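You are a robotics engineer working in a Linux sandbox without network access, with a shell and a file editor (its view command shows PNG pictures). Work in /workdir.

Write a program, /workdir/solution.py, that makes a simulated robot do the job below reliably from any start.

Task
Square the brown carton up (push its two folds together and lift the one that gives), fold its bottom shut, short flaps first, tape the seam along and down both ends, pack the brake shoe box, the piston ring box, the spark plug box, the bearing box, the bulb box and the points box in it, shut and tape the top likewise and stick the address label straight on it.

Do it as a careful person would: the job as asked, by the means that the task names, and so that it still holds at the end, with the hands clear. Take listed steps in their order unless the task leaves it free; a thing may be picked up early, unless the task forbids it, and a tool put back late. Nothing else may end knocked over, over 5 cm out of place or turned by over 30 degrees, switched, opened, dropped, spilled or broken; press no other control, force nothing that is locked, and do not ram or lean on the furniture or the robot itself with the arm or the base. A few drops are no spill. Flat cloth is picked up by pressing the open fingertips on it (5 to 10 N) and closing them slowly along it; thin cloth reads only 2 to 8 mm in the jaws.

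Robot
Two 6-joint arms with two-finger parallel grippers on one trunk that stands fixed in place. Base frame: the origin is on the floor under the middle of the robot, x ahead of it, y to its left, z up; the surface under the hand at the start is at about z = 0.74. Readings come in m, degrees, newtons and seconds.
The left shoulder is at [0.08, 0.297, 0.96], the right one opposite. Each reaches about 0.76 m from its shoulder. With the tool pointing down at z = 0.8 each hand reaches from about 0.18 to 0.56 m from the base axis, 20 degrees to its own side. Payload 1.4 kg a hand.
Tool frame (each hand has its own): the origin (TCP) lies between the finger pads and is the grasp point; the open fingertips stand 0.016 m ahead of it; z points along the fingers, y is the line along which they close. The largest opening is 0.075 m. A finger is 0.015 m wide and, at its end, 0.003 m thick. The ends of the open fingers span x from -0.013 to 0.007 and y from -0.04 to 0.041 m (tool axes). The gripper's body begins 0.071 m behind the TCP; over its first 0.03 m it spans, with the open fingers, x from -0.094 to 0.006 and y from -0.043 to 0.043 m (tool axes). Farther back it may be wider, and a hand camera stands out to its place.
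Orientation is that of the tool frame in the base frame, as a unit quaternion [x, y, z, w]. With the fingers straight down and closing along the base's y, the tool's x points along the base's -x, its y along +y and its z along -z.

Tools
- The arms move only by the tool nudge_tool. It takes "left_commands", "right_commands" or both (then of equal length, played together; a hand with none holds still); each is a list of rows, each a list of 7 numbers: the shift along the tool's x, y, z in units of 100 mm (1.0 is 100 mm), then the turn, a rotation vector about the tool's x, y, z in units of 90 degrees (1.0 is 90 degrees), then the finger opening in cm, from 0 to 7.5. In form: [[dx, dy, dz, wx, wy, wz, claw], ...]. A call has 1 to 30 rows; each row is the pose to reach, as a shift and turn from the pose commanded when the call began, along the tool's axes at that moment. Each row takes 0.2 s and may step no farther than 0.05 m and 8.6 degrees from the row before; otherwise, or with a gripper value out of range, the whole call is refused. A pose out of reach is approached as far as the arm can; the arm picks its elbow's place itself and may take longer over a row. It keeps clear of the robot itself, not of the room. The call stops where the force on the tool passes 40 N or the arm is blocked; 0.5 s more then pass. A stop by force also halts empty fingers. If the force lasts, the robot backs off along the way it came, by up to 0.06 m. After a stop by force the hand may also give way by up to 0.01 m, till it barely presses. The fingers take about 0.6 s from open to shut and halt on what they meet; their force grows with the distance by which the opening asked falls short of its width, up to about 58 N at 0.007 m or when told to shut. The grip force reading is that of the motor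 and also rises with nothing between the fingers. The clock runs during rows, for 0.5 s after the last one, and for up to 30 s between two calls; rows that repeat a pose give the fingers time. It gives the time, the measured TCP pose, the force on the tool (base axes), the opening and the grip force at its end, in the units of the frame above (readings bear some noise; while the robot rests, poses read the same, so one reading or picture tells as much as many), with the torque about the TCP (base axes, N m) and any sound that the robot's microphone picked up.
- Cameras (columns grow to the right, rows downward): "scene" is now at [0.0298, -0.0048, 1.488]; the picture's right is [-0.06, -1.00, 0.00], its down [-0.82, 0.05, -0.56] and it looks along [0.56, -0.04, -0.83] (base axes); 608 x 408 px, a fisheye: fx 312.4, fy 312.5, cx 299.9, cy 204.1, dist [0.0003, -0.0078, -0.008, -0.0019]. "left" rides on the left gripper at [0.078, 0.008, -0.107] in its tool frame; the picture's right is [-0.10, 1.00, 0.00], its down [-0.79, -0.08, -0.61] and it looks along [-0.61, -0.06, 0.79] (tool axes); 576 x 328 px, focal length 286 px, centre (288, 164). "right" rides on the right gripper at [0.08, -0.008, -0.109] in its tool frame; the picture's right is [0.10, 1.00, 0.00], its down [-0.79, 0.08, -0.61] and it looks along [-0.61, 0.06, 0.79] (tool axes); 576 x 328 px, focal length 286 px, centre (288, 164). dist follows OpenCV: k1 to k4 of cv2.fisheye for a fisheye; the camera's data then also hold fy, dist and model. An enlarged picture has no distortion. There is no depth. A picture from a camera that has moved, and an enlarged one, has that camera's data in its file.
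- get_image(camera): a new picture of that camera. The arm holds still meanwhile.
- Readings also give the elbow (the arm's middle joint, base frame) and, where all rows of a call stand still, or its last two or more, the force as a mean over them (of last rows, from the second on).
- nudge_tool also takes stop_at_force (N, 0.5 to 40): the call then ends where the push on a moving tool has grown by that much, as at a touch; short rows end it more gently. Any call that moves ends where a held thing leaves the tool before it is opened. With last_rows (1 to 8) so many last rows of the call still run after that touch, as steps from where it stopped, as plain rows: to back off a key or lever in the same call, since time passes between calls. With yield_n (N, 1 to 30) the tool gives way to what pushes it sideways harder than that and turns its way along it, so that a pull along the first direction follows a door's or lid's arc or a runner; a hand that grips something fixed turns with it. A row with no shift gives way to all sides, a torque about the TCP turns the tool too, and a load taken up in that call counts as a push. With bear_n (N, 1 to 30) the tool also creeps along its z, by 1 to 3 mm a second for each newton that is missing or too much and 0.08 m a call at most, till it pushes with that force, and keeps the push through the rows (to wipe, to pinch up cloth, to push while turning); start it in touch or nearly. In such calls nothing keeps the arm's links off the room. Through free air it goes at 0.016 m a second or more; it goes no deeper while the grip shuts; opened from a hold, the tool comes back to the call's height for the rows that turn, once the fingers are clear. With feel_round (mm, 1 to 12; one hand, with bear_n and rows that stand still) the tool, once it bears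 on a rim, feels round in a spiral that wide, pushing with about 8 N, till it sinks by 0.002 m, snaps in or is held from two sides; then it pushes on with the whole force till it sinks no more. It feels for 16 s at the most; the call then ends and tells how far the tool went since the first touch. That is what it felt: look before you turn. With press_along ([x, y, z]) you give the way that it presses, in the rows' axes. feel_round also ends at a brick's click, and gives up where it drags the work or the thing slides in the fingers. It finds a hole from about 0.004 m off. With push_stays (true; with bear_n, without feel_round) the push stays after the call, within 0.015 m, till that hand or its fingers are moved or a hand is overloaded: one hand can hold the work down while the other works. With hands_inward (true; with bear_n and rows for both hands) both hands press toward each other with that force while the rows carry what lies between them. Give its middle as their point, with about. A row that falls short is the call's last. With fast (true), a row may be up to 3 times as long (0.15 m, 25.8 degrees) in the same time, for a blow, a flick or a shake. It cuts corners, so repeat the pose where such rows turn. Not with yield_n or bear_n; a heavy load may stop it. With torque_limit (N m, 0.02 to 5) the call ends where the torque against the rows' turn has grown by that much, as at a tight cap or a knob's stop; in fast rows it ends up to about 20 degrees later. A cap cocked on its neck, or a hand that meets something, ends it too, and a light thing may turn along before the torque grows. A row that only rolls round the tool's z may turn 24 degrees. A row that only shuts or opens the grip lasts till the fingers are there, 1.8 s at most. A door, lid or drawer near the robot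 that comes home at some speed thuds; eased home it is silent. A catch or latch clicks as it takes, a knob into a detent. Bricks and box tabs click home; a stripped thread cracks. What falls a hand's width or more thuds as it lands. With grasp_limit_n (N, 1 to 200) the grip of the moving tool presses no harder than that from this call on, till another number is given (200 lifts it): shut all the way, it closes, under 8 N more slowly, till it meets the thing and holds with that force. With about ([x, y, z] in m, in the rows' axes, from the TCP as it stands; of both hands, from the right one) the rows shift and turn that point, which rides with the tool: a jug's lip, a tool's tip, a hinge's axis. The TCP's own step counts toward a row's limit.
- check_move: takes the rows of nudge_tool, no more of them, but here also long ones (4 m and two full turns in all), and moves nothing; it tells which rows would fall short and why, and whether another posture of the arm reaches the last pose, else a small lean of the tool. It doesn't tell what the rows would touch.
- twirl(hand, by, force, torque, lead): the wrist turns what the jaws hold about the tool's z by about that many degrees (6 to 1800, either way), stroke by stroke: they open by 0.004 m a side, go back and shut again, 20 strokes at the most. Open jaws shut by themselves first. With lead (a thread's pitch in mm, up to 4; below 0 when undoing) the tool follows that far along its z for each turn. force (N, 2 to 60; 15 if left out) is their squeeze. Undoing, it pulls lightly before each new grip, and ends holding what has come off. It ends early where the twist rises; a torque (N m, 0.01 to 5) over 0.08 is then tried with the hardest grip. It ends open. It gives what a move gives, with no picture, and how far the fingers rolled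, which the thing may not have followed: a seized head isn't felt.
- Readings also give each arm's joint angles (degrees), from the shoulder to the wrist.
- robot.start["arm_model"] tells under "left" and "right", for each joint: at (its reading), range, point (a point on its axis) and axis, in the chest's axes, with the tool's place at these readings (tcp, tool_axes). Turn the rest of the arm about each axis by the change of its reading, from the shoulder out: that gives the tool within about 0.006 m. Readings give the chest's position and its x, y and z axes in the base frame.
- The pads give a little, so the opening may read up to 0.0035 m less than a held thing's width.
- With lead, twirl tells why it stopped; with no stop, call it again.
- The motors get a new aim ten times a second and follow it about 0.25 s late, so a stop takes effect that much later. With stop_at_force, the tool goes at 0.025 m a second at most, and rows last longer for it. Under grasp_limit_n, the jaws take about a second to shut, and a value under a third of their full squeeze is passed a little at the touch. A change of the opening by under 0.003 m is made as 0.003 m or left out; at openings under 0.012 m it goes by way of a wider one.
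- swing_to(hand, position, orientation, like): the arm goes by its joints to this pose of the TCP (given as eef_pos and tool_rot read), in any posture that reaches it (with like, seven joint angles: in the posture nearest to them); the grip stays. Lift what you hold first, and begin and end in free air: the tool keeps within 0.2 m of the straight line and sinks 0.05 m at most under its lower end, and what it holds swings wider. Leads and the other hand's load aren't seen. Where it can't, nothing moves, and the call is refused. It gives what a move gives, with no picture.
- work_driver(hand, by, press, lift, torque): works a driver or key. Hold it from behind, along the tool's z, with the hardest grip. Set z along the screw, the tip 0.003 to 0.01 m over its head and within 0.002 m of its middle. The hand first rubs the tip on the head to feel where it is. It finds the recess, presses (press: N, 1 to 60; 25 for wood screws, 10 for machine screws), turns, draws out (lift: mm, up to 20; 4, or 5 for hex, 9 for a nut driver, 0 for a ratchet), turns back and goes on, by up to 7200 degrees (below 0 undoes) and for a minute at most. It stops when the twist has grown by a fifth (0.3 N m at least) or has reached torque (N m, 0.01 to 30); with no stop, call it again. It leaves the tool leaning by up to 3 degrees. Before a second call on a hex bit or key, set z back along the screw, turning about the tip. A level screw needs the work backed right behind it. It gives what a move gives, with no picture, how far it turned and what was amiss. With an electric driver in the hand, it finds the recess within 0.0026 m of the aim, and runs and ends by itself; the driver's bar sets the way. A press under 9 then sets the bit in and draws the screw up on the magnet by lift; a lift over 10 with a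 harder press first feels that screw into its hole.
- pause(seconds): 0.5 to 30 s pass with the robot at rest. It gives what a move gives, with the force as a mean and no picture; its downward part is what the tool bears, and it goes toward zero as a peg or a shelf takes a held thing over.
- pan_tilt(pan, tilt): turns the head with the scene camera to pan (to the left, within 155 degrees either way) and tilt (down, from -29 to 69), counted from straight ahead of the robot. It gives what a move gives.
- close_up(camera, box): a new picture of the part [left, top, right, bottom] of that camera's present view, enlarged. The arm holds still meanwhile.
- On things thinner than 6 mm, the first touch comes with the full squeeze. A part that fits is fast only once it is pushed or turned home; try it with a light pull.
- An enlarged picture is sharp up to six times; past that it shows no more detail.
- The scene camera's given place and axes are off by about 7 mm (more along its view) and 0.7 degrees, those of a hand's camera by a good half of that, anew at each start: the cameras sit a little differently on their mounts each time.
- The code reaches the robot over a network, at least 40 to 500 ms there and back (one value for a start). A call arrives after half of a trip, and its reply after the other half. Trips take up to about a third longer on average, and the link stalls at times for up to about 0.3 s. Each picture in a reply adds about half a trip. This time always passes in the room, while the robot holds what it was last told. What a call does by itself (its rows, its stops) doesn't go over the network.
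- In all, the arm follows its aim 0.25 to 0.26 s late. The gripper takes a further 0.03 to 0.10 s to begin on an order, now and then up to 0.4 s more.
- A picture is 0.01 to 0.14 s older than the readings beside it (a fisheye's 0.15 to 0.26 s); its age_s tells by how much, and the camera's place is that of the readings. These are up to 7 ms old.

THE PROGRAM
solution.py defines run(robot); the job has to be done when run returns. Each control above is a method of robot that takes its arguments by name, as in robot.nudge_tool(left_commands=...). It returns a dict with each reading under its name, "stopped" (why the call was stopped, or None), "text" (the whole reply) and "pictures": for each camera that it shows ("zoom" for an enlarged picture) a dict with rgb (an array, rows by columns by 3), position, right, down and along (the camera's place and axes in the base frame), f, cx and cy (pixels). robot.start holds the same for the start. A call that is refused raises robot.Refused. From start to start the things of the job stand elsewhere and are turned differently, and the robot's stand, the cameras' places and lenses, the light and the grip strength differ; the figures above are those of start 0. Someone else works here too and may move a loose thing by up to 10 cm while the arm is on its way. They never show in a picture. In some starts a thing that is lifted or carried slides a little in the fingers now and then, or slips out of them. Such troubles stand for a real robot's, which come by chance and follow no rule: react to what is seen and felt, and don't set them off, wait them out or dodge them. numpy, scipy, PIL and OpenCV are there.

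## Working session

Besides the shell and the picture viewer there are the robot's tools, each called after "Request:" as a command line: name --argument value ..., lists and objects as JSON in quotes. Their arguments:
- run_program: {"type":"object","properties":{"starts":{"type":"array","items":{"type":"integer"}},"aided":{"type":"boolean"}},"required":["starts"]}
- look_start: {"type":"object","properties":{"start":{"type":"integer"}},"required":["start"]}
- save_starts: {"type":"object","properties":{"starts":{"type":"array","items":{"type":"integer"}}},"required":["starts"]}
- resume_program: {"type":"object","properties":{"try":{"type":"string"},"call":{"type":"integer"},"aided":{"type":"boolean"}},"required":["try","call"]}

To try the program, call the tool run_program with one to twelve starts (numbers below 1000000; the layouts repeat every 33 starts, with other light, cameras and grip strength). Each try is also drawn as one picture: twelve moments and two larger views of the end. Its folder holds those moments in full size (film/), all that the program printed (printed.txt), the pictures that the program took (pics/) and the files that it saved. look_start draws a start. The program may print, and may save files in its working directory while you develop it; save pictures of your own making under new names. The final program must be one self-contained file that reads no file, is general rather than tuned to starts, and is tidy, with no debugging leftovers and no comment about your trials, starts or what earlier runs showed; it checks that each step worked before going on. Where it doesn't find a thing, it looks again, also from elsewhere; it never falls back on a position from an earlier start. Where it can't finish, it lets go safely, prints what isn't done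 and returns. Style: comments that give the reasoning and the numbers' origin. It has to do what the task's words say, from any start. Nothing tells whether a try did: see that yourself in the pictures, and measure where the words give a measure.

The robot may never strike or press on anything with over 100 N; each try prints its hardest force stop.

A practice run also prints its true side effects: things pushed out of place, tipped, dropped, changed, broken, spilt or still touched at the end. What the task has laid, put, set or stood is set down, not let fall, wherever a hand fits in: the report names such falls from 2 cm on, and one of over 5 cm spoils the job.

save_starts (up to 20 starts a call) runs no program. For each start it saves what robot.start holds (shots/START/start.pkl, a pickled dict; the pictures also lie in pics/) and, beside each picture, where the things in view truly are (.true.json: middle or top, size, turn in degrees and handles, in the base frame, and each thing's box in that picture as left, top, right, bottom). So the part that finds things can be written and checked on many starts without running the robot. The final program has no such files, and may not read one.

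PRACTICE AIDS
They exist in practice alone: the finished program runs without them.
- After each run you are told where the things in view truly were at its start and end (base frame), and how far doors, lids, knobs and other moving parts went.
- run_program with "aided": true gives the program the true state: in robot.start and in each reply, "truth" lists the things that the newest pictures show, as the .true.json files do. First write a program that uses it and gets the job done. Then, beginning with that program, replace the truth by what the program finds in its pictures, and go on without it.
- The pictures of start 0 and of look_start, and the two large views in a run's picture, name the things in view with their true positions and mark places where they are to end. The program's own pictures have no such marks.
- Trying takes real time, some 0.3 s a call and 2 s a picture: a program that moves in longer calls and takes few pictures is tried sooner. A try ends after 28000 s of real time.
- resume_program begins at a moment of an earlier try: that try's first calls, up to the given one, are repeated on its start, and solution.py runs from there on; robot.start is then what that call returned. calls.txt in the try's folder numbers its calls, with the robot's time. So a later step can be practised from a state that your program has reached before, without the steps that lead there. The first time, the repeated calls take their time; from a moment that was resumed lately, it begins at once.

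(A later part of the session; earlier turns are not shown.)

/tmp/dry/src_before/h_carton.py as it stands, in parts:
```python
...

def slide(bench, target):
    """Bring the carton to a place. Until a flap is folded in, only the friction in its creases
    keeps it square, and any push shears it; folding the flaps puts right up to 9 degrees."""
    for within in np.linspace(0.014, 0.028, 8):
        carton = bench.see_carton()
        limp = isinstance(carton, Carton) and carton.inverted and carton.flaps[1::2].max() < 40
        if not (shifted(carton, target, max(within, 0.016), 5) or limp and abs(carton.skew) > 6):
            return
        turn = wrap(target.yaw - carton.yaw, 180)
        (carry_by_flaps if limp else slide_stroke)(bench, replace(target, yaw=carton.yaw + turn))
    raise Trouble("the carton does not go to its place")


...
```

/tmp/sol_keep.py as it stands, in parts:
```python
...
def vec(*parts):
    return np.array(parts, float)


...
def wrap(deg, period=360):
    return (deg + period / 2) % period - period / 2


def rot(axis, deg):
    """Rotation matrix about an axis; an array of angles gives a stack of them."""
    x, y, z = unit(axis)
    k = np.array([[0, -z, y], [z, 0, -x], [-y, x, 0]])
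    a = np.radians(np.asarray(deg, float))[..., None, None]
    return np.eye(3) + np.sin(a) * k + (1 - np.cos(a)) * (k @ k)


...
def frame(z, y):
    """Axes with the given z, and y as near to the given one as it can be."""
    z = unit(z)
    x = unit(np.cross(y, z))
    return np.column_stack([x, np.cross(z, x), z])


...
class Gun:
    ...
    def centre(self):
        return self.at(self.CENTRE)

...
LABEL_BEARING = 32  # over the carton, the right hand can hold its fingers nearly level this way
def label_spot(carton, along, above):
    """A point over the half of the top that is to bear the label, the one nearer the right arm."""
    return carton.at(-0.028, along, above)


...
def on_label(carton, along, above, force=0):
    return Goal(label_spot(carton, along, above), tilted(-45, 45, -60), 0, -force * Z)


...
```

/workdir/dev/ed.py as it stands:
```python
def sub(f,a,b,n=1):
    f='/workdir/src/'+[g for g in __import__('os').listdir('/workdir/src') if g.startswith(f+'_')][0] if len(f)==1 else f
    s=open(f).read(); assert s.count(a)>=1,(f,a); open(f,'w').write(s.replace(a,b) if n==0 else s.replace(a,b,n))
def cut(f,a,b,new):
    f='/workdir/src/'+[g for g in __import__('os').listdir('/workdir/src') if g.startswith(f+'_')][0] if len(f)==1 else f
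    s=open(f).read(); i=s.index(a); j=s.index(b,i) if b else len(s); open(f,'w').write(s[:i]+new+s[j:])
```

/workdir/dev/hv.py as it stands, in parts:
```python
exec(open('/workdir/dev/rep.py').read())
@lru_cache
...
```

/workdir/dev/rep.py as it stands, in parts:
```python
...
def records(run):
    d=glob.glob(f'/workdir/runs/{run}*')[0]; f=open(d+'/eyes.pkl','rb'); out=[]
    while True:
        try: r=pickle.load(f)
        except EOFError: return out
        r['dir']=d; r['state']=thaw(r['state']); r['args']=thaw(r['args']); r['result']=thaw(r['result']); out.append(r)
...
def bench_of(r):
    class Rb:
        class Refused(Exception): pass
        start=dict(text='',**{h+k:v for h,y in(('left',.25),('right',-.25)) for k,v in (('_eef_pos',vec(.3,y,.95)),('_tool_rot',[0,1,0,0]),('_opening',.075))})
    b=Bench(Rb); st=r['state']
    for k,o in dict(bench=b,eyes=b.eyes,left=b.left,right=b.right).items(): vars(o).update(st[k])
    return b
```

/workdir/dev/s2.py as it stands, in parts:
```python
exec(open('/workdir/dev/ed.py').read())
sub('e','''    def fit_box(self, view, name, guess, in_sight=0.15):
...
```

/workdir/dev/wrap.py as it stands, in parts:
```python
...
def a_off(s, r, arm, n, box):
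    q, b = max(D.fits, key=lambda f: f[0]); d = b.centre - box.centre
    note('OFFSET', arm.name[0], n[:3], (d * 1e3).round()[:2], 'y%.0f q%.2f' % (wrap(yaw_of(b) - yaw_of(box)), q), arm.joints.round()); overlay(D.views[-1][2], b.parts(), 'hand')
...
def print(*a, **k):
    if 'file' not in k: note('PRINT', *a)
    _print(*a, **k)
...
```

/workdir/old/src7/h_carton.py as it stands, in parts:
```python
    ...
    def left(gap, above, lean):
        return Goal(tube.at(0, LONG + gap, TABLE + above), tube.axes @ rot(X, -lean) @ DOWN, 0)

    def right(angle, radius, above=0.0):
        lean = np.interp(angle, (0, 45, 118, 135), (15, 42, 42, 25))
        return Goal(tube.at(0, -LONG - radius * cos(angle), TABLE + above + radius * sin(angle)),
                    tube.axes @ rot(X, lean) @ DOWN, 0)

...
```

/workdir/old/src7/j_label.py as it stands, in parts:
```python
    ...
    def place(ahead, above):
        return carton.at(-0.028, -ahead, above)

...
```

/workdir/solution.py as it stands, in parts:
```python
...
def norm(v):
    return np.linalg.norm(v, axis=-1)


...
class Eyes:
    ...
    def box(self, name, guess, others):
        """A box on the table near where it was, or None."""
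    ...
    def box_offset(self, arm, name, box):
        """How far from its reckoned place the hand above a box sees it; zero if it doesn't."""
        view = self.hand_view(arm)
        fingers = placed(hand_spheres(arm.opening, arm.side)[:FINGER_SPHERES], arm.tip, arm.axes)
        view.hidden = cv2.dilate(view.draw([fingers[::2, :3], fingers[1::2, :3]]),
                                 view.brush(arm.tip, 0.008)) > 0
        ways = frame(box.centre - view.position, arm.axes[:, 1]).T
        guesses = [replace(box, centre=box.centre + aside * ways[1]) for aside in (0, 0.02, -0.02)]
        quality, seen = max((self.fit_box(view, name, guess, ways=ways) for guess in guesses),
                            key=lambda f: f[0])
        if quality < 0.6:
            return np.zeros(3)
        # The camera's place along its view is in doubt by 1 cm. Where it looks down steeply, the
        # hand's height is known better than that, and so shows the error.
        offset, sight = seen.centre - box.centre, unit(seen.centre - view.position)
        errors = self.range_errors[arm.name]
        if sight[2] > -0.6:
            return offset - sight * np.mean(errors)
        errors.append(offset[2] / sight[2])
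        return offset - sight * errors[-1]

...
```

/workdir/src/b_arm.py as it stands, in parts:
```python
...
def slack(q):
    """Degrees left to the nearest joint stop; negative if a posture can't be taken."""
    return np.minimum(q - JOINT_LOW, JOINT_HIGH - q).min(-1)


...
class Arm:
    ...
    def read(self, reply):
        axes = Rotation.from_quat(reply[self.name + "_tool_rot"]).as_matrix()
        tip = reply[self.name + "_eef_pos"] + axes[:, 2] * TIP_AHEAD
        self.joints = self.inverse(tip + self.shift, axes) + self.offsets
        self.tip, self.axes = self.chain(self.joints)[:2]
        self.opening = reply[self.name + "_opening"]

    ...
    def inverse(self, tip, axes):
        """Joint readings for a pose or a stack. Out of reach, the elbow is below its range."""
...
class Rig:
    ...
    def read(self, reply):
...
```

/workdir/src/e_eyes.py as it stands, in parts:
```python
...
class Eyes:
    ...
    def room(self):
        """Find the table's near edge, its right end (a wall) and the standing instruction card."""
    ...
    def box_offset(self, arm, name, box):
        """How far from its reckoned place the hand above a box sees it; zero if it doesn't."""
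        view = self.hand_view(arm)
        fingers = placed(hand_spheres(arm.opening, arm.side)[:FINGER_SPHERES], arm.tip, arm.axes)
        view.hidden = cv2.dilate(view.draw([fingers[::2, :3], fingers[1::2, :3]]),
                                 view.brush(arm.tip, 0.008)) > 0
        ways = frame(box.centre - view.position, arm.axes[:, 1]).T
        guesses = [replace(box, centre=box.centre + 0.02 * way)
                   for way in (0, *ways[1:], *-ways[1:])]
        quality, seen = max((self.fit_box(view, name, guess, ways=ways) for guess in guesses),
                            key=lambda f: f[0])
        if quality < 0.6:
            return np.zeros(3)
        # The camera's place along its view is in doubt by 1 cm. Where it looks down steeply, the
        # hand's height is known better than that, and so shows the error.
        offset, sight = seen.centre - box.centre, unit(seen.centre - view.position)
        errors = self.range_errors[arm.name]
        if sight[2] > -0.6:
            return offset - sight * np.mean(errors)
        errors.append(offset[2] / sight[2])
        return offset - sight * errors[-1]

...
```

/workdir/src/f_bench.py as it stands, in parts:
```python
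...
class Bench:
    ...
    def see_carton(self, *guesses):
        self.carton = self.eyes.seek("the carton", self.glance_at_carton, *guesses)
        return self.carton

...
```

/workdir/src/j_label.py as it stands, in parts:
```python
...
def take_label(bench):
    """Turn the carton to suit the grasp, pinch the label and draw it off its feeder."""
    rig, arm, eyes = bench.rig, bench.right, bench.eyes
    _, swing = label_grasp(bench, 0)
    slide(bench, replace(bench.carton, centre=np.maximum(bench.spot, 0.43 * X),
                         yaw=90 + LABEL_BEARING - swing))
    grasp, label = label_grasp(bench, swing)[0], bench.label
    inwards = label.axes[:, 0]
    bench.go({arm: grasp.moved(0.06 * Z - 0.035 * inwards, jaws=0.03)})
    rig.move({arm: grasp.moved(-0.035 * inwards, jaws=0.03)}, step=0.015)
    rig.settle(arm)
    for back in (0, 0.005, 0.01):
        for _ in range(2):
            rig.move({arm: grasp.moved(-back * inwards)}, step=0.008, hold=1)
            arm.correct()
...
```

```bash
cd /workdir/dev; cat > s_.py <<'E'
exec(open('/workdir/dev/rep.py').read())
for r in records('143_start163'):
    if r['name']=='carton' and r['n'] in (941,):
        b=bench_of(r); c0=r['result']
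        for swing in (-60,-40,-20,0):
          print('swing',swing)
          g=(rot(Y,30)@rot(Z,swing)@frame(X,Z))
          for x in (.37,.40,.43,.46,.49,.52):
            row=[]
            for y in (-.03,0,.03,.06,.09):
                c=replace(c0,centre=vec(x,y,0),yaw=90+32-swing); c.yaw=145+wrap(c.yaw-145,180)
                ax=rot(Z,c.yaw-90)@g
                sr=min(slack(b.right.inverse(label_spot(c,a,h),ax)) for a,h in ((.025,.095),(.05,.01),(.085,.014),(.15,.05)))
                sl=min(slack(b.left.inverse(on_label(c,a,h).tip,on_label(c,a,h).axes)) for a in (-.04,.04) for h in (0,.05))
                row.append('%4.0f/%3.0f'%(sr,sl))
            print(x,*row)
E
python s_.py
```

```text
swing -60
0.37   -1/ 41    1/ 38    4/ 35    7/ 33   11/ 32
0.4    5/ 48    7/ 45    9/ 42   11/ 40   14/ 39
0.43   11/ 55   12/ 52   13/ 49   15/ 47   18/ 46
0.46   15/ 63   16/ 59   18/ 57   20/ 55   22/ 54
0.49   20/ 60   21/ 66   22/ 64   24/ 61   26/ 59
0.52   25/ 50   26/ 56   27/ 61   28/ 61   30/ 58
swing -40
0.37    1/ 46    1/ 42    2/ 39    5/ 36    8/ 35
0.4    7/ 52    7/ 49    8/ 46   11/ 43   14/ 41
0.43   13/ 59   14/ 56   15/ 53   17/ 51   20/ 48
0.46   20/ 62   20/ 64   21/ 61   23/ 59   26/ 56
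0.49   27/ 63   27/ 66   28/ 65   30/ 62   33/ 60
0.52   34/ 54   35/ 60   35/ 64   37/ 62   39/ 59
swing -20
0.37   -4/ 49   -3/ 45   -1/ 40    2/ 35    6/ 32
0.4    1/ 56    2/ 50    3/ 46    6/ 41   10/ 38
0.43    7/ 59    7/ 57    9/ 52   12/ 48   15/ 45
0.46   13/ 61   13/ 63   15/ 59   17/ 55   21/ 52
0.49   19/ 62   20/ 65   21/ 66   24/ 63   27/ 60
0.52   26/ 54   27/ 58   28/ 61   30/ 63   33/ 60
swing 0
0.37   -7/ 47   -6/ 41   -3/ 36    1/ 32    7/ 28
0.4   -4/ 52   -2/ 47    1/ 42    5/ 38    9/ 34
0.43    1/ 58    2/ 53    5/ 48    9/ 44   13/ 41
0.46    6/ 60    8/ 59   10/ 55   14/ 51   18/ 47
0.49   12/ 61   14/ 64   16/ 62   19/ 58   23/ 55
0.52   19/ 50   20/ 55   22/ 59   25/ 62   25/ 62
```

```bash
cd /workdir/dev; cat > e_.py <<'E'
exec(open('/workdir/dev/ed.py').read())
sub('h','''def slide(bench, target):
    """Bring the carton to a place. Until a flap is folded in, only the friction in its creases
    keeps it square, and any push shears it; folding the flaps puts right up to 9 degrees."""
    for within in np.linspace(0.014, 0.028, 8):
        carton = bench.see_carton()
''','''def slide(bench, place, beyond=0.0):
    """Bring the carton to a place, or up to so far beyond it. Until a flap is folded in, only the
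    friction in its creases keeps it square, and any push shears it; folding the flaps puts right
    up to 9 degrees."""
    for within in np.linspace(0.014, 0.028, 8):
        carton = bench.see_carton()
        target = replace(place, centre=carton.centre.clip(place.centre, place.centre + beyond * X))
''')
sub('j','''    slide(bench, replace(bench.carton, centre=np.maximum(bench.spot, 0.43 * X),
                         yaw=90 + LABEL_BEARING - swing))
''','''    # The carton may creep away as it is turned; that only gives the right wrist more room.
    slide(bench, replace(bench.carton, centre=np.maximum(bench.spot, 0.43 * X),
                         yaw=90 + LABEL_BEARING - swing), beyond=0.07)
''')
sub('e','''        if sight[2] > -0.6:
            return offset - sight * np.mean(errors)
''','''        if sight[2] > -0.6:  # fingers that are too low still take the box, but not those too high
            return np.minimum(offset - sight * np.mean(errors), (np.inf, np.inf, 0.006))
''')
E
python e_.py; sed -n 380,410p ../src/h_carton.py; awk 'length>100' ../src/*.py; python hv3.py new | cut -c1-100; cat x_hand.py; sed -n '/^def between/,/^def /p' ../src/*.py; sed -n '/^def shifted/,/^def /p' ../src/*.py
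```

```text
def stand_on_top(bench):
    """From lying to standing on the edges of its top flaps."""
    if isinstance(bench.see_carton(), Tube):
        square(bench)
        place = replace(bench.carton, centre=bench.spot + vec(0.015, 0.01, 0), yaw=0)
        if (shifted(bench.carton, place, 0.14, 20)
                or abs(bench.carton.centre - place.centre)[0] > 0.05):
            slide(bench, place)
            square(bench)
        tip_up(bench, Carton(bench.spot, SHORT_FLAPS_YAW, inverted=True))


def lay_down(bench):
    carton = bench.see_carton()
    if isinstance(carton, Carton):
        slide(bench, replace(carton, centre=bench.spot + 0.02 * X, yaw=0))
        tumble(bench, Tube(bench.spot + 0.02 * X, 0, 90, taped=True))


def stand_upright(bench):
    if isinstance(bench.see_carton(), Tube):
        place = replace(bench.carton, centre=bench.spot + 0.02 * X, yaw=0)
        if (shifted(bench.carton, place, 0.08, 15)
                or abs(bench.carton.centre - place.centre)[0] > 0.03):
            slide(bench, place)
        place = packing_place(bench)  # the edge that it rolls on has to come down on the table
        tumble(bench, replace(place, centre=np.maximum(place.centre, (bench.eyes.edge + 0.09) * X)))


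0 135_start101 167 piston ring box 0.39 [0. 0. 0.] 0.73 [ 4. -4.  2.]
1 135_start103 545 brake shoe box 0.37 [0. 0. 0.] 0.92 [-11. -12.   6.]
2 135_start103 768 piston ring box 0.30 [0. 0. 0.] 0.77 [7. 2. 6.]
3 135_start105 106 bearing box 0.00 [0. 0. 0.] 0.64 [-1. -6.  6.]
4 135_start120 488 spark plug box 0.00 [0. 0. 0.] 0.00 [0. 0. 0.]
5 135_start120 609 bearing box 0.95 [26. -3. 10.] 0.95 [26. -3.  6.]
6 135_start131 158 points box 0.71 [ 15. -10.   2.] 0.81 [19. -9.  1.]
7 137_start134 284 piston ring box 0.34 [0. 0. 0.] 0.69 [-0. -6.  3.]
8 137_start134 797 points box 0.26 [0. 0. 0.] 0.27 [0. 0. 0.]
9 137_start136 169 piston ring box 0.49 [0. 0. 0.] 0.84 [4. 2. 5.]
10 137_start136 601 brake shoe box 0.00 [0. 0. 0.] 0.94 [-6. -4.  6.]
11 137_start138 115 bearing box 0.00 [0. 0. 0.] 0.70 [ 3. -3.  5.]
12 137_start142 578 spark plug box 0.77 [3. 8. 5.] 0.87 [12. -0. -1.]
13 140_start145 613 spark plug box 0.88 [10.  2. -3.] 0.95 [13. -4. -5.]
14 140_start146 651 points box 0.76 [-4.  6.  6.] 0.94 [-0.  3.  3.]
15 140_start148 566 brake shoe box 0.55 [0. 0. 0.] 0.83 [ 5.  2. -1.]
16 140_start151 551 spark plug box 0.70 [ 7.  4. -0.] 0.71 [20.  7.  0.]
17 140_start153 655 piston ring box 0.00 [0. 0. 0.] 0.00 [0. 0. 0.]
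18 143_start147 153 points box 0.00 [0. 0. 0.] 0.96 [-51. -18.   0.]
19 143_start157 606 piston ring box 0.46 [0. 0. 0.] 0.89 [-5.  1.  0.]
20 143_start164 141 piston ring box 0.54 [0. 0. 0.] 0.77 [ 7. -2.  1.]
21 143_start164 199 points box 0.00 [0. 0. 0.] 0.78 [18. -3.  3.]
536

def make_room(bench):
    for name in BOXES:
        box = bench.see(name); things = bench.things(box)
        gs = [(bench.left, packing_grasp(bench, name, box, things))] + [g[1:] for g in carrying_grasps(bench, box, things)[-1:]]
        for arm, g in gs:
            if g:
                try:
                    bench.descend(arm, name, Goal(*g.pose(), g.jaws))
                    bench.eyes.box_offset(arm, name, box)
                    bench.rig.move({arm: arm.aim.moved(0.07 * Z)})
                except Trouble as t:
                    print(t); bench.back_off()
        bench.rest()
def between(start, end, t):
    """A carton part of the way to the place of another."""
    return replace(start, centre=lerp(start.centre, end.centre, t),
                   yaw=start.yaw + t * (end.yaw - start.yaw))


def both(bench, goal, stages):
def shifted(before, now, distance=0.012, angle=6, period=180):
    """Whether a thing has left its place by more than two sightings of it differ."""
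    return (norm((now.centre - before.centre)[:2]) > distance
            or abs(wrap(yaw_of(now) - yaw_of(before), period)) > angle)


def wall_at(y):
```

```bash
cd /workdir/dev; cat > e_.py <<'E'
exec(open('/workdir/dev/ed.py').read())
sub('e','''for guess in guesses),
                            key=lambda f: f[0])
        if quality < 0.6:
            return np.zeros(3)''','''for guess in guesses),
                            key=lambda f: f[0] - 2 * norm(f[1].centre - box.centre))
        if quality < 0.6:
            return np.zeros(3)''')
E
python e_.py; sed -i 's/q, b = max(D.fits, key=lambda f: f\[0\])/q, b = max(D.fits, key=lambda f: f[0] - 2 * norm(f[1].centre - box.centre))/' wrap.py; python mk.py 99; python -c "
import ast;ast.parse(open('/workdir/solution.py').read())"; df -h /workdir | tail -1
```

```text
/dev/vda        252G   19G   63G  23% /
```

Request:
run_program --starts '[163,164,167,168,169,170,171,172,173,174,175,176]'

```text
start 163: the program ran to its end; ended at 1847 s after 1015 calls; force stops 0; side effects: none; picture: runs/144_start163/film.png
truly, at the start (base frame, m): brown carton middle [0.47, 0.075, 0.742], turned -68.0 degrees; brake shoe box middle [0.456, 0.465, 0.758], turned 174.0 degrees; brown carton inside top [0.429, 0.059, 0.818], turned -68.0 degrees; piston ring box middle [0.679, 0.439, 0.749], turned -72.0 degrees; spark plug box middle [0.572, 0.343, 0.753], turned -93.0 degrees; bearing box middle [0.46, 0.35, 0.751], turned 117.0 degrees; bulb box middle [0.618, 0.222, 0.759], turned -19.0 degrees; points box middle [0.379, 0.253, 0.752], turned -58.0 degrees; address label middle [0.664, -0.404, 0.815], turned -82.0 degrees; brown carton front bottom flap middle [0.388, 0.042, 0.742],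 turned to 0.0 degrees (shut 90.0, open 0.0); brown carton left bottom flap middle [0.379, 0.077, 0.748], turned to 0.0 degrees (shut 90.0, open 0.0); brown carton back bottom flap middle [0.443, -0.097, 0.751], turned to 0.0 degrees (shut 90.0, open 0.0); brown carton right bottom flap middle [0.46, -0.128, 0.744], turned to -0.0 degrees (shut 90.0, open 0.0); brown carton left wall middle [0.458, 0.108, 0.748], turned to 2.0 degrees (shut 90.0, open 0.0); brown carton back wall middle [0.526, -0.064, 0.751], turned to 178.0 degrees (shut 90.0, open 0.0); brown carton left top flap middle [0.537, 0.139, 0.748], turned to 0.0 degrees (shut 90.0, open 0.0)
truly, at the end (base frame, m): brown carton middle [0.553, 0.012, 0.792], turned -104.0 degrees; piston ring box middle [0.451, 0.032, 0.814], turned -101.0 degrees; address label middle [0.499, 0.017, 0.845], turned -12.0 degrees; red tape gun middle [0.517, -0.234, 0.769], turned 3.0 degrees; brown carton right top flap middle [0.458, -0.043, 0.839], turned to 90.0 degrees (shut 90.0, open 0.0); brown carton right wall middle [0.45, -0.08, 0.792], turned to 87.4 degrees (shut 90.0, open 0.0); brown carton left wall middle [0.506, 0.136, 0.792], turned to 87.4 degrees (shut 90.0, open 0.0); label feeder middle [0.69, -0.4, 0.777], turned -82.0 degrees; brown carton front top flap middle [0.516, 0.022, 0.843], turned to 90.3 degrees (shut 90.0, open 0.0)
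truly, parts that move: brown carton front bottom flap turns from 90 (shut) to 0 (open) degrees: 0 at the start, -1 to 90.3 on the way, 90 at the end; brown carton left bottom flap turns from 90 (shut) to 0 (open) degrees: 0 at the start, 0 to 151.2 on the way, 89.7 at the end; brown carton back bottom flap turns from 90 (shut) to 0 (open) degrees: 0 at the start, -1.2 to 90.3 on the way, 90 at the end; brown carton right bottom flap turns from 90 (shut) to 0 (open) degrees: -0 at the start, -0 to 151.5 on the way, 89.7 at the end; brown carton left wall turns from 90 (shut) to 0 (open) degrees: 2 at the start, 2 to 135 on the way, 87.4 at the end; brown carton back wall turns from 90 (shut) to 0 (open) degrees: 178 at the start, 45 to 178 on the way, 92.6 at the end; brown carton left top flap turns from 90 (shut) to 0 (open) degrees: 0 at the start, 0 to 152.5 on the way, 90.6 at the end; brown carton front top flap turns from 90 (shut) to 0 (open) degrees: 0 at the start, -0.6 to 90.3 on the way, 90.3 at the end
the brake shoe box has moved; trying again
Done.
calls 1015 t 1847.0 real 1568

start 164: the program ran to its end; ended at 1775 s after 967 calls; force stops 0; side effects: none; picture: runs/144_start164/film.png
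truly, at the start (base frame, m): brown carton middle [0.426, -0.071, 0.742], turned -89.0 degrees; brake shoe box middle [0.606, 0.328, 0.758], turned -61.0 degrees; brown carton inside top [0.381, -0.072, 0.818], turned -89.0 degrees; piston ring box middle [0.658, -0.04, 0.749], turned 110.0 degrees; spark plug box middle [0.409, 0.154, 0.753], turned -25.0 degrees; bearing box middle [0.53, 0.17, 0.751], turned 140.0 degrees; bulb box middle [0.368, 0.288, 0.759], turned -136.0 degrees; points box middle [0.777, 0.188, 0.752], turned 78.0 degrees; address label middle [0.573, -0.546, 0.815], turned -84.0 degrees; brown carton front bottom flap middle [0.337, -0.072, 0.742], turned to 0.0 degrees (shut 90.0, open 0.0); brown carton back bottom flap middle [0.339, -0.222, 0.751], turned to 0.0 degrees (shut 90.0, open 0.0); brown carton left bottom flap middle [0.34, -0.037, 0.748], turned to 0.0 degrees (shut 90.0, open 0.0); brown carton back wall middle [0.428, -0.221, 0.751], turned to 178.0 degrees (shut 90.0, open 0.0); brown carton left wall middle [0.425, -0.036, 0.748], turned to 2.0 degrees (shut 90.0, open 0.0); brown carton front top flap middle [0.514, -0.069, 0.742], turned to 0.0 degrees (shut 90.0, open 0.0); brown carton left top flap middle [0.51, -0.034, 0.748], turned to 0.0 degrees (shut 90.0, open 0.0)
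truly, at the end (base frame, m): brown carton middle [0.505, -0.008, 0.792], turned -120.0 degrees; piston ring box middle [0.412, 0.042, 0.814], turned 152.0 degrees; address label middle [0.461, 0.01, 0.845], turned -31.0 degrees; red tape gun middle [0.482, -0.392, 0.769], turned 5.0 degrees; steel plate middle [0.443, 0.54, 0.753], turned -80.0 degrees; plate rest middle [0.518, 0.54, 0.746], turned -90.0 degrees; brown carton right top flap middle [0.399, -0.035, 0.839], turned to 90.0 degrees (shut 90.0, open 0.0); steel plate middle [0.593, 0.54, 0.753], turned -60.0 degrees; brown carton right wall middle [0.381, -0.069, 0.792], turned to 87.4 degrees (shut 90.0, open 0.0); brown carton left wall middle [0.492, 0.125, 0.792], turned to 87.4 degrees (shut 90.0, open 0.0); brown carton front top flap middle [0.472, 0.011, 0.843], turned to 90.3 degrees (shut 90.0, open 0.0)
truly, parts that move: brown carton front bottom flap turns from 90 (shut) to 0 (open) degrees: 0 at the start, -1.1 to 90.4 on the way, 90 at the end; brown carton back bottom flap turns from 90 (shut) to 0 (open) degrees: 0 at the start, -1.6 to 90.3 on the way, 90 at the end; brown carton left bottom flap turns from 90 (shut) to 0 (open) degrees: 0 at the start, 0 to 153.8 on the way, 89.7 at the end; brown carton back wall turns from 90 (shut) to 0 (open) degrees: 178 at the start, 45 to 178 on the way, 92.6 at the end; brown carton left wall turns from 90 (shut) to 0 (open) degrees: 2 at the start, 2 to 135 on the way, 87.4 at the end; brown carton front top flap turns from 90 (shut) to 0 (open) degrees: 0 at the start, -0.2 to 90.3 on the way, 90.3 at the end; brown carton left top flap turns from 90 (shut) to 0 (open) degrees: 0 at the start, 0 to 152.4 on the way, 90.6 at the end; brown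 carton back top flap turns from 90 (shut) to 0 (open) degrees: 0 at the start, 0 to 90.3 on the way, 90.2 at the end
Done.
calls 967 t 1774.3 real 1543

start 167: the program ran to its end; ended at 1732 s after 994 calls; force stops 0; side effects: none; picture: runs/144_start167/film.png
truly, at the start (base frame, m): brown carton middle [0.47, -0.02, 0.742], turned -87.0 degrees; brake shoe box middle [0.731, 0.26, 0.758], turned 60.0 degrees; brown carton inside top [0.425, -0.022, 0.818], turned -87.0 degrees; piston ring box middle [0.749, 0.058, 0.749], turned 79.0 degrees; spark plug box middle [0.492, 0.28, 0.753], turned 49.0 degrees; bearing box middle [0.592, 0.182, 0.751], turned -28.0 degrees; bulb box middle [0.473, 0.189, 0.759], turned 166.0 degrees; points box middle [0.681, 0.403, 0.752], turned -51.0 degrees; brown carton back bottom flap middle [0.387, -0.174, 0.751], turned to 0.0 degrees (shut 90.0, open 0.0); brown carton front bottom flap middle [0.381, -0.024, 0.742], turned to 0.0 degrees (shut 90.0, open 0.0); brown carton left bottom flap middle [0.383, 0.011, 0.748], turned to 0.0 degrees (shut 90.0, open 0.0); brown carton back wall middle [0.476, -0.17, 0.751], turned to 178.0 degrees (shut 90.0, open 0.0); brown carton left wall middle [0.468, 0.015, 0.748], turned to 2.0 degrees (shut 90.0, open 0.0); brown carton back top flap middle [0.565, -0.166, 0.751], turned to 0.0 degrees (shut 90.0, open 0.0); brown carton front top flap middle [0.558, -0.016, 0.742], turned to 0.0 degrees (shut 90.0, open 0.0); brown carton left top flap middle [0.553, 0.019, 0.748], turned to 0.0 degrees (shut 90.0, open 0.0)
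truly, at the end (base frame, m): brown carton middle [0.401, 0.087, 0.792], turned 39.0 degrees; piston ring box middle [0.469, 0.012, 0.814], turned -141.0 degrees; address label middle [0.467, 0.012, 0.845], turned -51.0 degrees; red tape gun middle [0.533, -0.356, 0.769], turned 7.0 degrees; brown carton back top flap middle [0.479, 0.002, 0.843], turned to 90.2 degrees (shut 90.0, open 0.0); brown carton left top flap middle [0.394, -0.016, 0.839], turned to 90.7 degrees (shut 90.0, open 0.0); steel plate middle [0.493, 0.59, 0.753], turned -80.0 degrees; brown carton back wall middle [0.503, -0.028, 0.792], turned to 92.5 degrees (shut 90.0, open 0.0); plate rest middle [0.568, 0.59, 0.746], turned -90.0 degrees; brown carton left wall middle [0.366, -0.042, 0.792], turned to 87.5 degrees (shut 90.0, open 0.0)
truly, parts that move: brown carton back bottom flap turns from 90 (shut) to 0 (open) degrees: 0 at the start, -1.9 to 90.4 on the way, 90 at the end; brown carton front bottom flap turns from 90 (shut) to 0 (open) degrees: 0 at the start, -0.8 to 90.4 on the way, 90 at the end; brown carton left bottom flap turns from 90 (shut) to 0 (open) degrees: 0 at the start, 0 to 156.1 on the way, 89.7 at the end; brown carton back wall turns from 90 (shut) to 0 (open) degrees: 178 at the start, 45 to 178 on the way, 92.5 at the end; brown carton left wall turns from 90 (shut) to 0 (open) degrees: 2 at the start, 2 to 135 on the way, 87.5 at the end; brown carton back top flap turns from 90 (shut) to 0 (open) degrees: 0 at the start, 0 to 90.4 on the way, 90.2 at the end; brown carton front top flap turns from 90 (shut) to 0 (open) degrees: 0 at the start, -0.3 to 90.4 on the way, 90.2 at the end; brown carton left top flap turns from 90 (shut) to 0 (open) degrees: 0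 at the start, 0 to 152.4 on the way, 90.7 at the end
stopped in row 7 (right hand): the held thing left the tool; the commanded pose is now the measured one; trying again
Done.
calls 994 t 1731.5 real 1542

start 168: the program ran to its end; ended at 1537 s after 912 calls; force stops 0; side effects: none; picture: runs/144_start168/film.png
truly, at the start (base frame, m): brown carton middle [0.374, -0.062, 0.742], turned -84.0 degrees; brake shoe box middle [0.549, 0.357, 0.758], turned 19.0 degrees; brown carton inside top [0.33, -0.066, 0.818], turned -84.0 degrees; piston ring box middle [0.587, -0.079, 0.749], turned -34.0 degrees; spark plug box middle [0.572, 0.099, 0.753], turned 75.0 degrees; bearing box middle [0.323, 0.129, 0.751], turned -61.0 degrees; bulb box middle [0.381, 0.272, 0.759], turned 143.0 degrees; points box middle [0.636, 0.175, 0.752], turned -84.0 degrees; address label middle [0.489, -0.538, 0.815], turned -86.0 degrees; brown carton back wall middle [0.389, -0.211, 0.751], turned to 178.0 degrees (shut 90.0, open 0.0); brown carton back bottom flap middle [0.301, -0.22, 0.751], turned to 0.0 degrees (shut 90.0, open 0.0); brown carton back top flap middle [0.478, -0.202, 0.751], turned to 0.0 degrees (shut 90.0, open 0.0); brown carton front bottom flap middle [0.286, -0.07, 0.742], turned to 0.0 degrees (shut 90.0, open 0.0); brown carton left wall middle [0.371, -0.027, 0.748], turned to 2.0 degrees (shut 90.0, open 0.0); brown carton left bottom flap middle [0.286, -0.035, 0.748], turned to 0.0 degrees (shut 90.0, open 0.0); brown carton front top flap middle [0.463, -0.053, 0.742], turned to 0.0 degrees (shut 90.0, open 0.0)
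truly, at the end (base frame, m): brown carton middle [0.369, 0.069, 0.792], turned 54.0 degrees; piston ring box middle [0.453, 0.014, 0.814], turned 146.0 degrees; address label middle [0.45, 0.009, 0.845], turned -35.0 degrees; red tape gun middle [0.461, -0.386, 0.769], turned 6.0 degrees; brown carton left top flap middle [0.388, -0.032, 0.839], turned to 90.6 degrees (shut 90.0, open 0.0); steel plate middle [0.393, 0.54, 0.753], turned -80.0 degrees; plate rest middle [0.468, 0.54, 0.746], turned -90.0 degrees; steel plate middle [0.543, 0.54, 0.753], turned -60.0 degrees; brown carton back top flap middle [0.466, 0.007, 0.843], turned to 90.2 degrees (shut 90.0, open 0.0); label feeder middle [0.515, -0.536, 0.777], turned -86.0 degrees; brown carton left wall middle [0.367, -0.064, 0.792], turned to 87.4 degrees (shut 90.0, open 0.0)
truly, parts that move: brown carton back wall turns from 90 (shut) to 0 (open) degrees: 178 at the start, 45 to 178 on the way, 92.6 at the end; brown carton back bottom flap turns from 90 (shut) to 0 (open) degrees: 0 at the start, -1.5 to 90.3 on the way, 90 at the end; brown carton back top flap turns from 90 (shut) to 0 (open) degrees: 0 at the start, 0 to 90.4 on the way, 90.2 at the end; brown carton front bottom flap turns from 90 (shut) to 0 (open) degrees: 0 at the start, -0.7 to 90.4 on the way, 90 at the end; brown carton left wall turns from 90 (shut) to 0 (open) degrees: 2 at the start, 2 to 135 on the way, 87.4 at the end; brown carton left bottom flap turns from 90 (shut) to 0 (open) degrees: 0 at the start, 0 to 153.9 on the way, 89.7 at the end; brown carton front top flap turns from 90 (shut) to 0 (open) degrees: 0 at the start, -0.7 to 90.3 on the way, 90.2 at the end; brown carton left top flap turns from 90 (shut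) to 0 (open) degrees: 0 at the start, 0 to 152.5 on the way, 90.6 at the end
Done.
calls 912 t 1536.5 real 1405

start 169: the program ran to its end; ended at 2053 s after 1060 calls; force stops 0; side effects: none; picture: runs/144_start169/film.png
truly, at the start (base frame, m): brown carton middle [0.528, 0.155, 0.742], turned -90.0 degrees; brake shoe box middle [0.725, 0.493, 0.758], turned 98.0 degrees; brown carton inside top [0.483, 0.155, 0.818], turned -90.0 degrees; piston ring box middle [0.717, 0.002, 0.749], turned 22.0 degrees; spark plug box middle [0.578, 0.334, 0.753], turned 83.0 degrees; bearing box middle [0.688, 0.346, 0.751], turned -96.0 degrees; bulb box middle [0.42, 0.503, 0.759], turned -20.0 degrees; points box middle [0.414, 0.425, 0.752], turned 125.0 degrees; address label middle [0.643, -0.325, 0.815], turned -90.0 degrees; brown carton back bottom flap middle [0.439, 0.005, 0.751], turned to 0.0 degrees (shut 90.0, open 0.0); brown carton right bottom flap middle [0.443, -0.03, 0.744], turned to -0.0 degrees (shut 90.0, open 0.0); brown carton left bottom flap middle [0.443, 0.19, 0.748], turned to 0.0 degrees (shut 90.0, open 0.0); brown carton front bottom flap middle [0.439, 0.155, 0.742], turned to 0.0 degrees (shut 90.0, open 0.0); brown carton back wall middle [0.528, 0.005, 0.751], turned to 178.0 degrees (shut 90.0, open 0.0); brown carton left wall middle [0.528, 0.19, 0.748], turned to 2.0 degrees (shut 90.0, open 0.0); brown carton back top flap middle [0.617, 0.005, 0.751], turned to 0.0 degrees (shut 90.0, open 0.0)
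truly, at the end (base frame, m): brown carton middle [0.406, 0.092, 0.792], turned 33.0 degrees; piston ring box middle [0.468, 0.005, 0.814], turned 125.0 degrees; address label middle [0.457, 0.001, 0.845], turned -60.0 degrees; red tape gun middle [0.561, -0.201, 0.769], turned 1.0 degrees; label feeder middle [0.669, -0.325, 0.777], turned -90.0 degrees; brown carton back top flap middle [0.474, -0.002, 0.843], turned to 90.2 degrees (shut 90.0, open 0.0); brown carton left top flap middle [0.388, -0.009, 0.839], turned to 90.7 degrees (shut 90.0, open 0.0); brown carton back wall middle [0.495, -0.034, 0.792], turned to 92.6 degrees (shut 90.0, open 0.0)
truly, parts that move: brown carton back bottom flap turns from 90 (shut) to 0 (open) degrees: 0 at the start, -2 to 90.4 on the way, 90 at the end; brown carton right bottom flap turns from 90 (shut) to 0 (open) degrees: -0 at the start, -0 to 152.9 on the way, 89.7 at the end; brown carton left bottom flap turns from 90 (shut) to 0 (open) degrees: 0 at the start, 0 to 155.1 on the way, 89.7 at the end; brown carton front bottom flap turns from 90 (shut) to 0 (open) degrees: 0 at the start, -0.5 to 90.4 on the way, 90 at the end; brown carton back wall turns from 90 (shut) to 0 (open) degrees: 178 at the start, 45 to 178 on the way, 92.6 at the end; brown carton left wall turns from 90 (shut) to 0 (open) degrees: 2 at the start, 2 to 135 on the way, 87.4 at the end; brown carton back top flap turns from 90 (shut) to 0 (open) degrees: 0 at the start, 0 to 90.3 on the way, 90.2 at the end; brown carton left top flap turns from 90 (shut) to 0 (open) degrees: 0 at the start, 0 to 152.5 on the way, 90.7 at the end
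Done.
calls 1060 t 2052.2 real 1749

start 170: the program ran to its end; ended at 1786 s after 906 calls; force stops 0; side effects: none; picture: runs/144_start170/film.png
truly, at the start (base frame, m): brake shoe box middle [0.629, 0.398, 0.758], turned 78.0 degrees; brown carton inside top [0.438, 0.046, 0.818], turned -111.0 degrees; piston ring box middle [0.698, 0.112, 0.749], turned 132.0 degrees; spark plug box middle [0.458, 0.372, 0.753], turned 19.0 degrees; bearing box middle [0.36, 0.402, 0.751], turned -19.0 degrees; bulb box middle [0.34, 0.277, 0.759], turned -109.0 degrees; points box middle [0.635, 0.245, 0.752], turned 132.0 degrees; brown carton back bottom flap middle [0.343, -0.079, 0.751], turned to 0.0 degrees (shut 90.0, open 0.0); brown carton back wall middle [0.426, -0.11, 0.751], turned to 178.0 degrees (shut 90.0, open 0.0); brown carton front bottom flap middle [0.397, 0.061, 0.742], turned to 0.0 degrees (shut 90.0, open 0.0); brown carton left bottom flap middle [0.413, 0.093, 0.748], turned to 0.0 degrees (shut 90.0, open 0.0); brown carton left wall middle [0.492, 0.062, 0.748], turned to 2.0 degrees (shut 90.0, open 0.0); brown carton back top flap middle [0.509, -0.142, 0.751], turned to 0.0 degrees (shut 90.0, open 0.0); brown carton front top flap middle [0.562, -0.002, 0.742], turned to 0.0 degrees (shut 90.0, open 0.0); brown carton left top flap middle [0.571, 0.032, 0.748], turned to 0.0 degrees (shut 90.0, open 0.0); red tape gun middle [0.493, -0.323, 0.769], turned 1.0 degrees
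truly, at the end (base frame, m): brown carton middle [0.372, 0.08, 0.792], turned 48.0 degrees; piston ring box middle [0.458, 0.013, 0.814], turned -41.0 degrees; address label middle [0.45, 0.018, 0.845], turned -40.0 degrees; red tape gun middle [0.492, -0.323, 0.769], turned 2.0 degrees; brown carton left top flap middle [0.382, -0.022, 0.839], turned to 90.7 degrees (shut 90.0, open 0.0); steel plate middle [0.443, 0.59, 0.753], turned -80.0 degrees; brown carton back top flap middle [0.463, 0.009, 0.843], turned to 90.2 degrees (shut 90.0, open 0.0); plate rest middle [0.518, 0.59, 0.746], turned -90.0 degrees; label feeder middle [0.624, -0.498, 0.777], turned -92.0 degrees; steel plate middle [0.593, 0.59, 0.753], turned -60.0 degrees; brown carton left wall middle [0.358, -0.052, 0.792], turned to 87.5 degrees (shut 90.0, open 0.0)
truly, parts that move: brown carton back bottom flap turns from 90 (shut) to 0 (open) degrees: 0 at the start, -1.5 to 90.4 on the way, 90 at the end; brown carton back wall turns from 90 (shut) to 0 (open) degrees: 178 at the start, 45 to 178 on the way, 92.5 at the end; brown carton front bottom flap turns from 90 (shut) to 0 (open) degrees: 0 at the start, -0.9 to 90.4 on the way, 90 at the end; brown carton left bottom flap turns from 90 (shut) to 0 (open) degrees: 0 at the start, 0 to 154.1 on the way, 89.7 at the end; brown carton left wall turns from 90 (shut) to 0 (open) degrees: 2 at the start, 2 to 135 on the way, 87.5 at the end; brown carton back top flap turns from 90 (shut) to 0 (open) degrees: 0 at the start, 0 to 90.4 on the way, 90.2 at the end; brown carton front top flap turns from 90 (shut) to 0 (open) degrees: 0 at the start, -0.5 to 90.4 on the way, 90.2 at the end; brown carton left top flap turns from 90 (shut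) to 0 (open) degrees: 0 at the start, 0 to 152.4 on the way, 90.7 at the end
Done.
calls 906 t 1784.9 real 1512

start 171: the program ran to its end; ended at 1573 s after 872 calls; force stops 0; side effects: none; picture: runs/144_start171/film.png
truly, at the start (base frame, m): brown carton middle [0.428, 0.005, 0.742], turned -90.0 degrees; brake shoe box middle [0.633, 0.356, 0.758], turned 138.0 degrees; brown carton inside top [0.383, 0.005, 0.818], turned -90.0 degrees; piston ring box middle [0.319, 0.185, 0.749], turned -45.0 degrees; spark plug box middle [0.647, 0.238, 0.753], turned -120.0 degrees; bearing box middle [0.596, -0.023, 0.751], turned -162.0 degrees; bulb box middle [0.289, 0.289, 0.759], turned -14.0 degrees; points box middle [0.382, 0.402, 0.752], turned -140.0 degrees; address label middle [0.543, -0.475, 0.815], turned -90.0 degrees; brown carton front bottom flap middle [0.339, 0.005, 0.742], turned to 0.0 degrees (shut 90.0, open 0.0); brown carton back bottom flap middle [0.339, -0.145, 0.751], turned to 0.0 degrees (shut 90.0, open 0.0); brown carton left bottom flap middle [0.343, 0.04, 0.748], turned to 0.0 degrees (shut 90.0, open 0.0); brown carton left wall middle [0.428, 0.04, 0.748], turned to 2.0 degrees (shut 90.0, open 0.0); brown carton back wall middle [0.428, -0.145, 0.751], turned to 178.0 degrees (shut 90.0, open 0.0); brown carton front top flap middle [0.517, 0.005, 0.742], turned to 0.0 degrees (shut 90.0, open 0.0); brown carton left top flap middle [0.513, 0.04, 0.748], turned to 0.0 degrees (shut 90.0, open 0.0)
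truly, at the end (base frame, m): brown carton middle [0.384, 0.088, 0.792], turned 38.0 degrees; piston ring box middle [0.453, 0.01, 0.814], turned 129.0 degrees; address label middle [0.445, 0.007, 0.845], turned -53.0 degrees; red tape gun middle [0.46, -0.348, 0.769], turned 4.0 degrees; label feeder middle [0.569, -0.475, 0.777], turned -90.0 degrees; brown carton back top flap middle [0.461, 0.002, 0.843], turned to 90.2 degrees (shut 90.0, open 0.0); brown carton left top flap middle [0.376, -0.014, 0.839], turned to 90.5 degrees (shut 90.0, open 0.0); steel plate middle [0.393, 0.59, 0.753], turned -80.0 degrees; plate rest middle [0.468, 0.59, 0.746], turned -90.0 degrees; steel plate middle [0.543, 0.59, 0.753], turned -60.0 degrees; brown carton back wall middle [0.485, -0.028, 0.792], turned to 92.6 degrees (shut 90.0, open 0.0)
truly, parts that move: brown carton front bottom flap turns from 90 (shut) to 0 (open) degrees: 0 at the start, -1.2 to 90.4 on the way, 90 at the end; brown carton back bottom flap turns from 90 (shut) to 0 (open) degrees: 0 at the start, -1.2 to 90.3 on the way, 90 at the end; brown carton left bottom flap turns from 90 (shut) to 0 (open) degrees: 0 at the start, 0 to 154.5 on the way, 89.7 at the end; brown carton left wall turns from 90 (shut) to 0 (open) degrees: 2 at the start, 2 to 135 on the way, 87.4 at the end; brown carton back wall turns from 90 (shut) to 0 (open) degrees: 178 at the start, 45 to 178 on the way, 92.6 at the end; brown carton front top flap turns from 90 (shut) to 0 (open) degrees: 0 at the start, -0.2 to 90.3 on the way, 90.2 at the end; brown carton left top flap turns from 90 (shut) to 0 (open) degrees: 0 at the start, 0 to 152.4 on the way, 90.5 at the end; brown carton back top flap turns from 90 (shut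) to 0 (open) degrees: 0 at the start, 0 to 90.3 on the way, 90.2 at the end
Done.
calls 872 t 1572.3 real 1422

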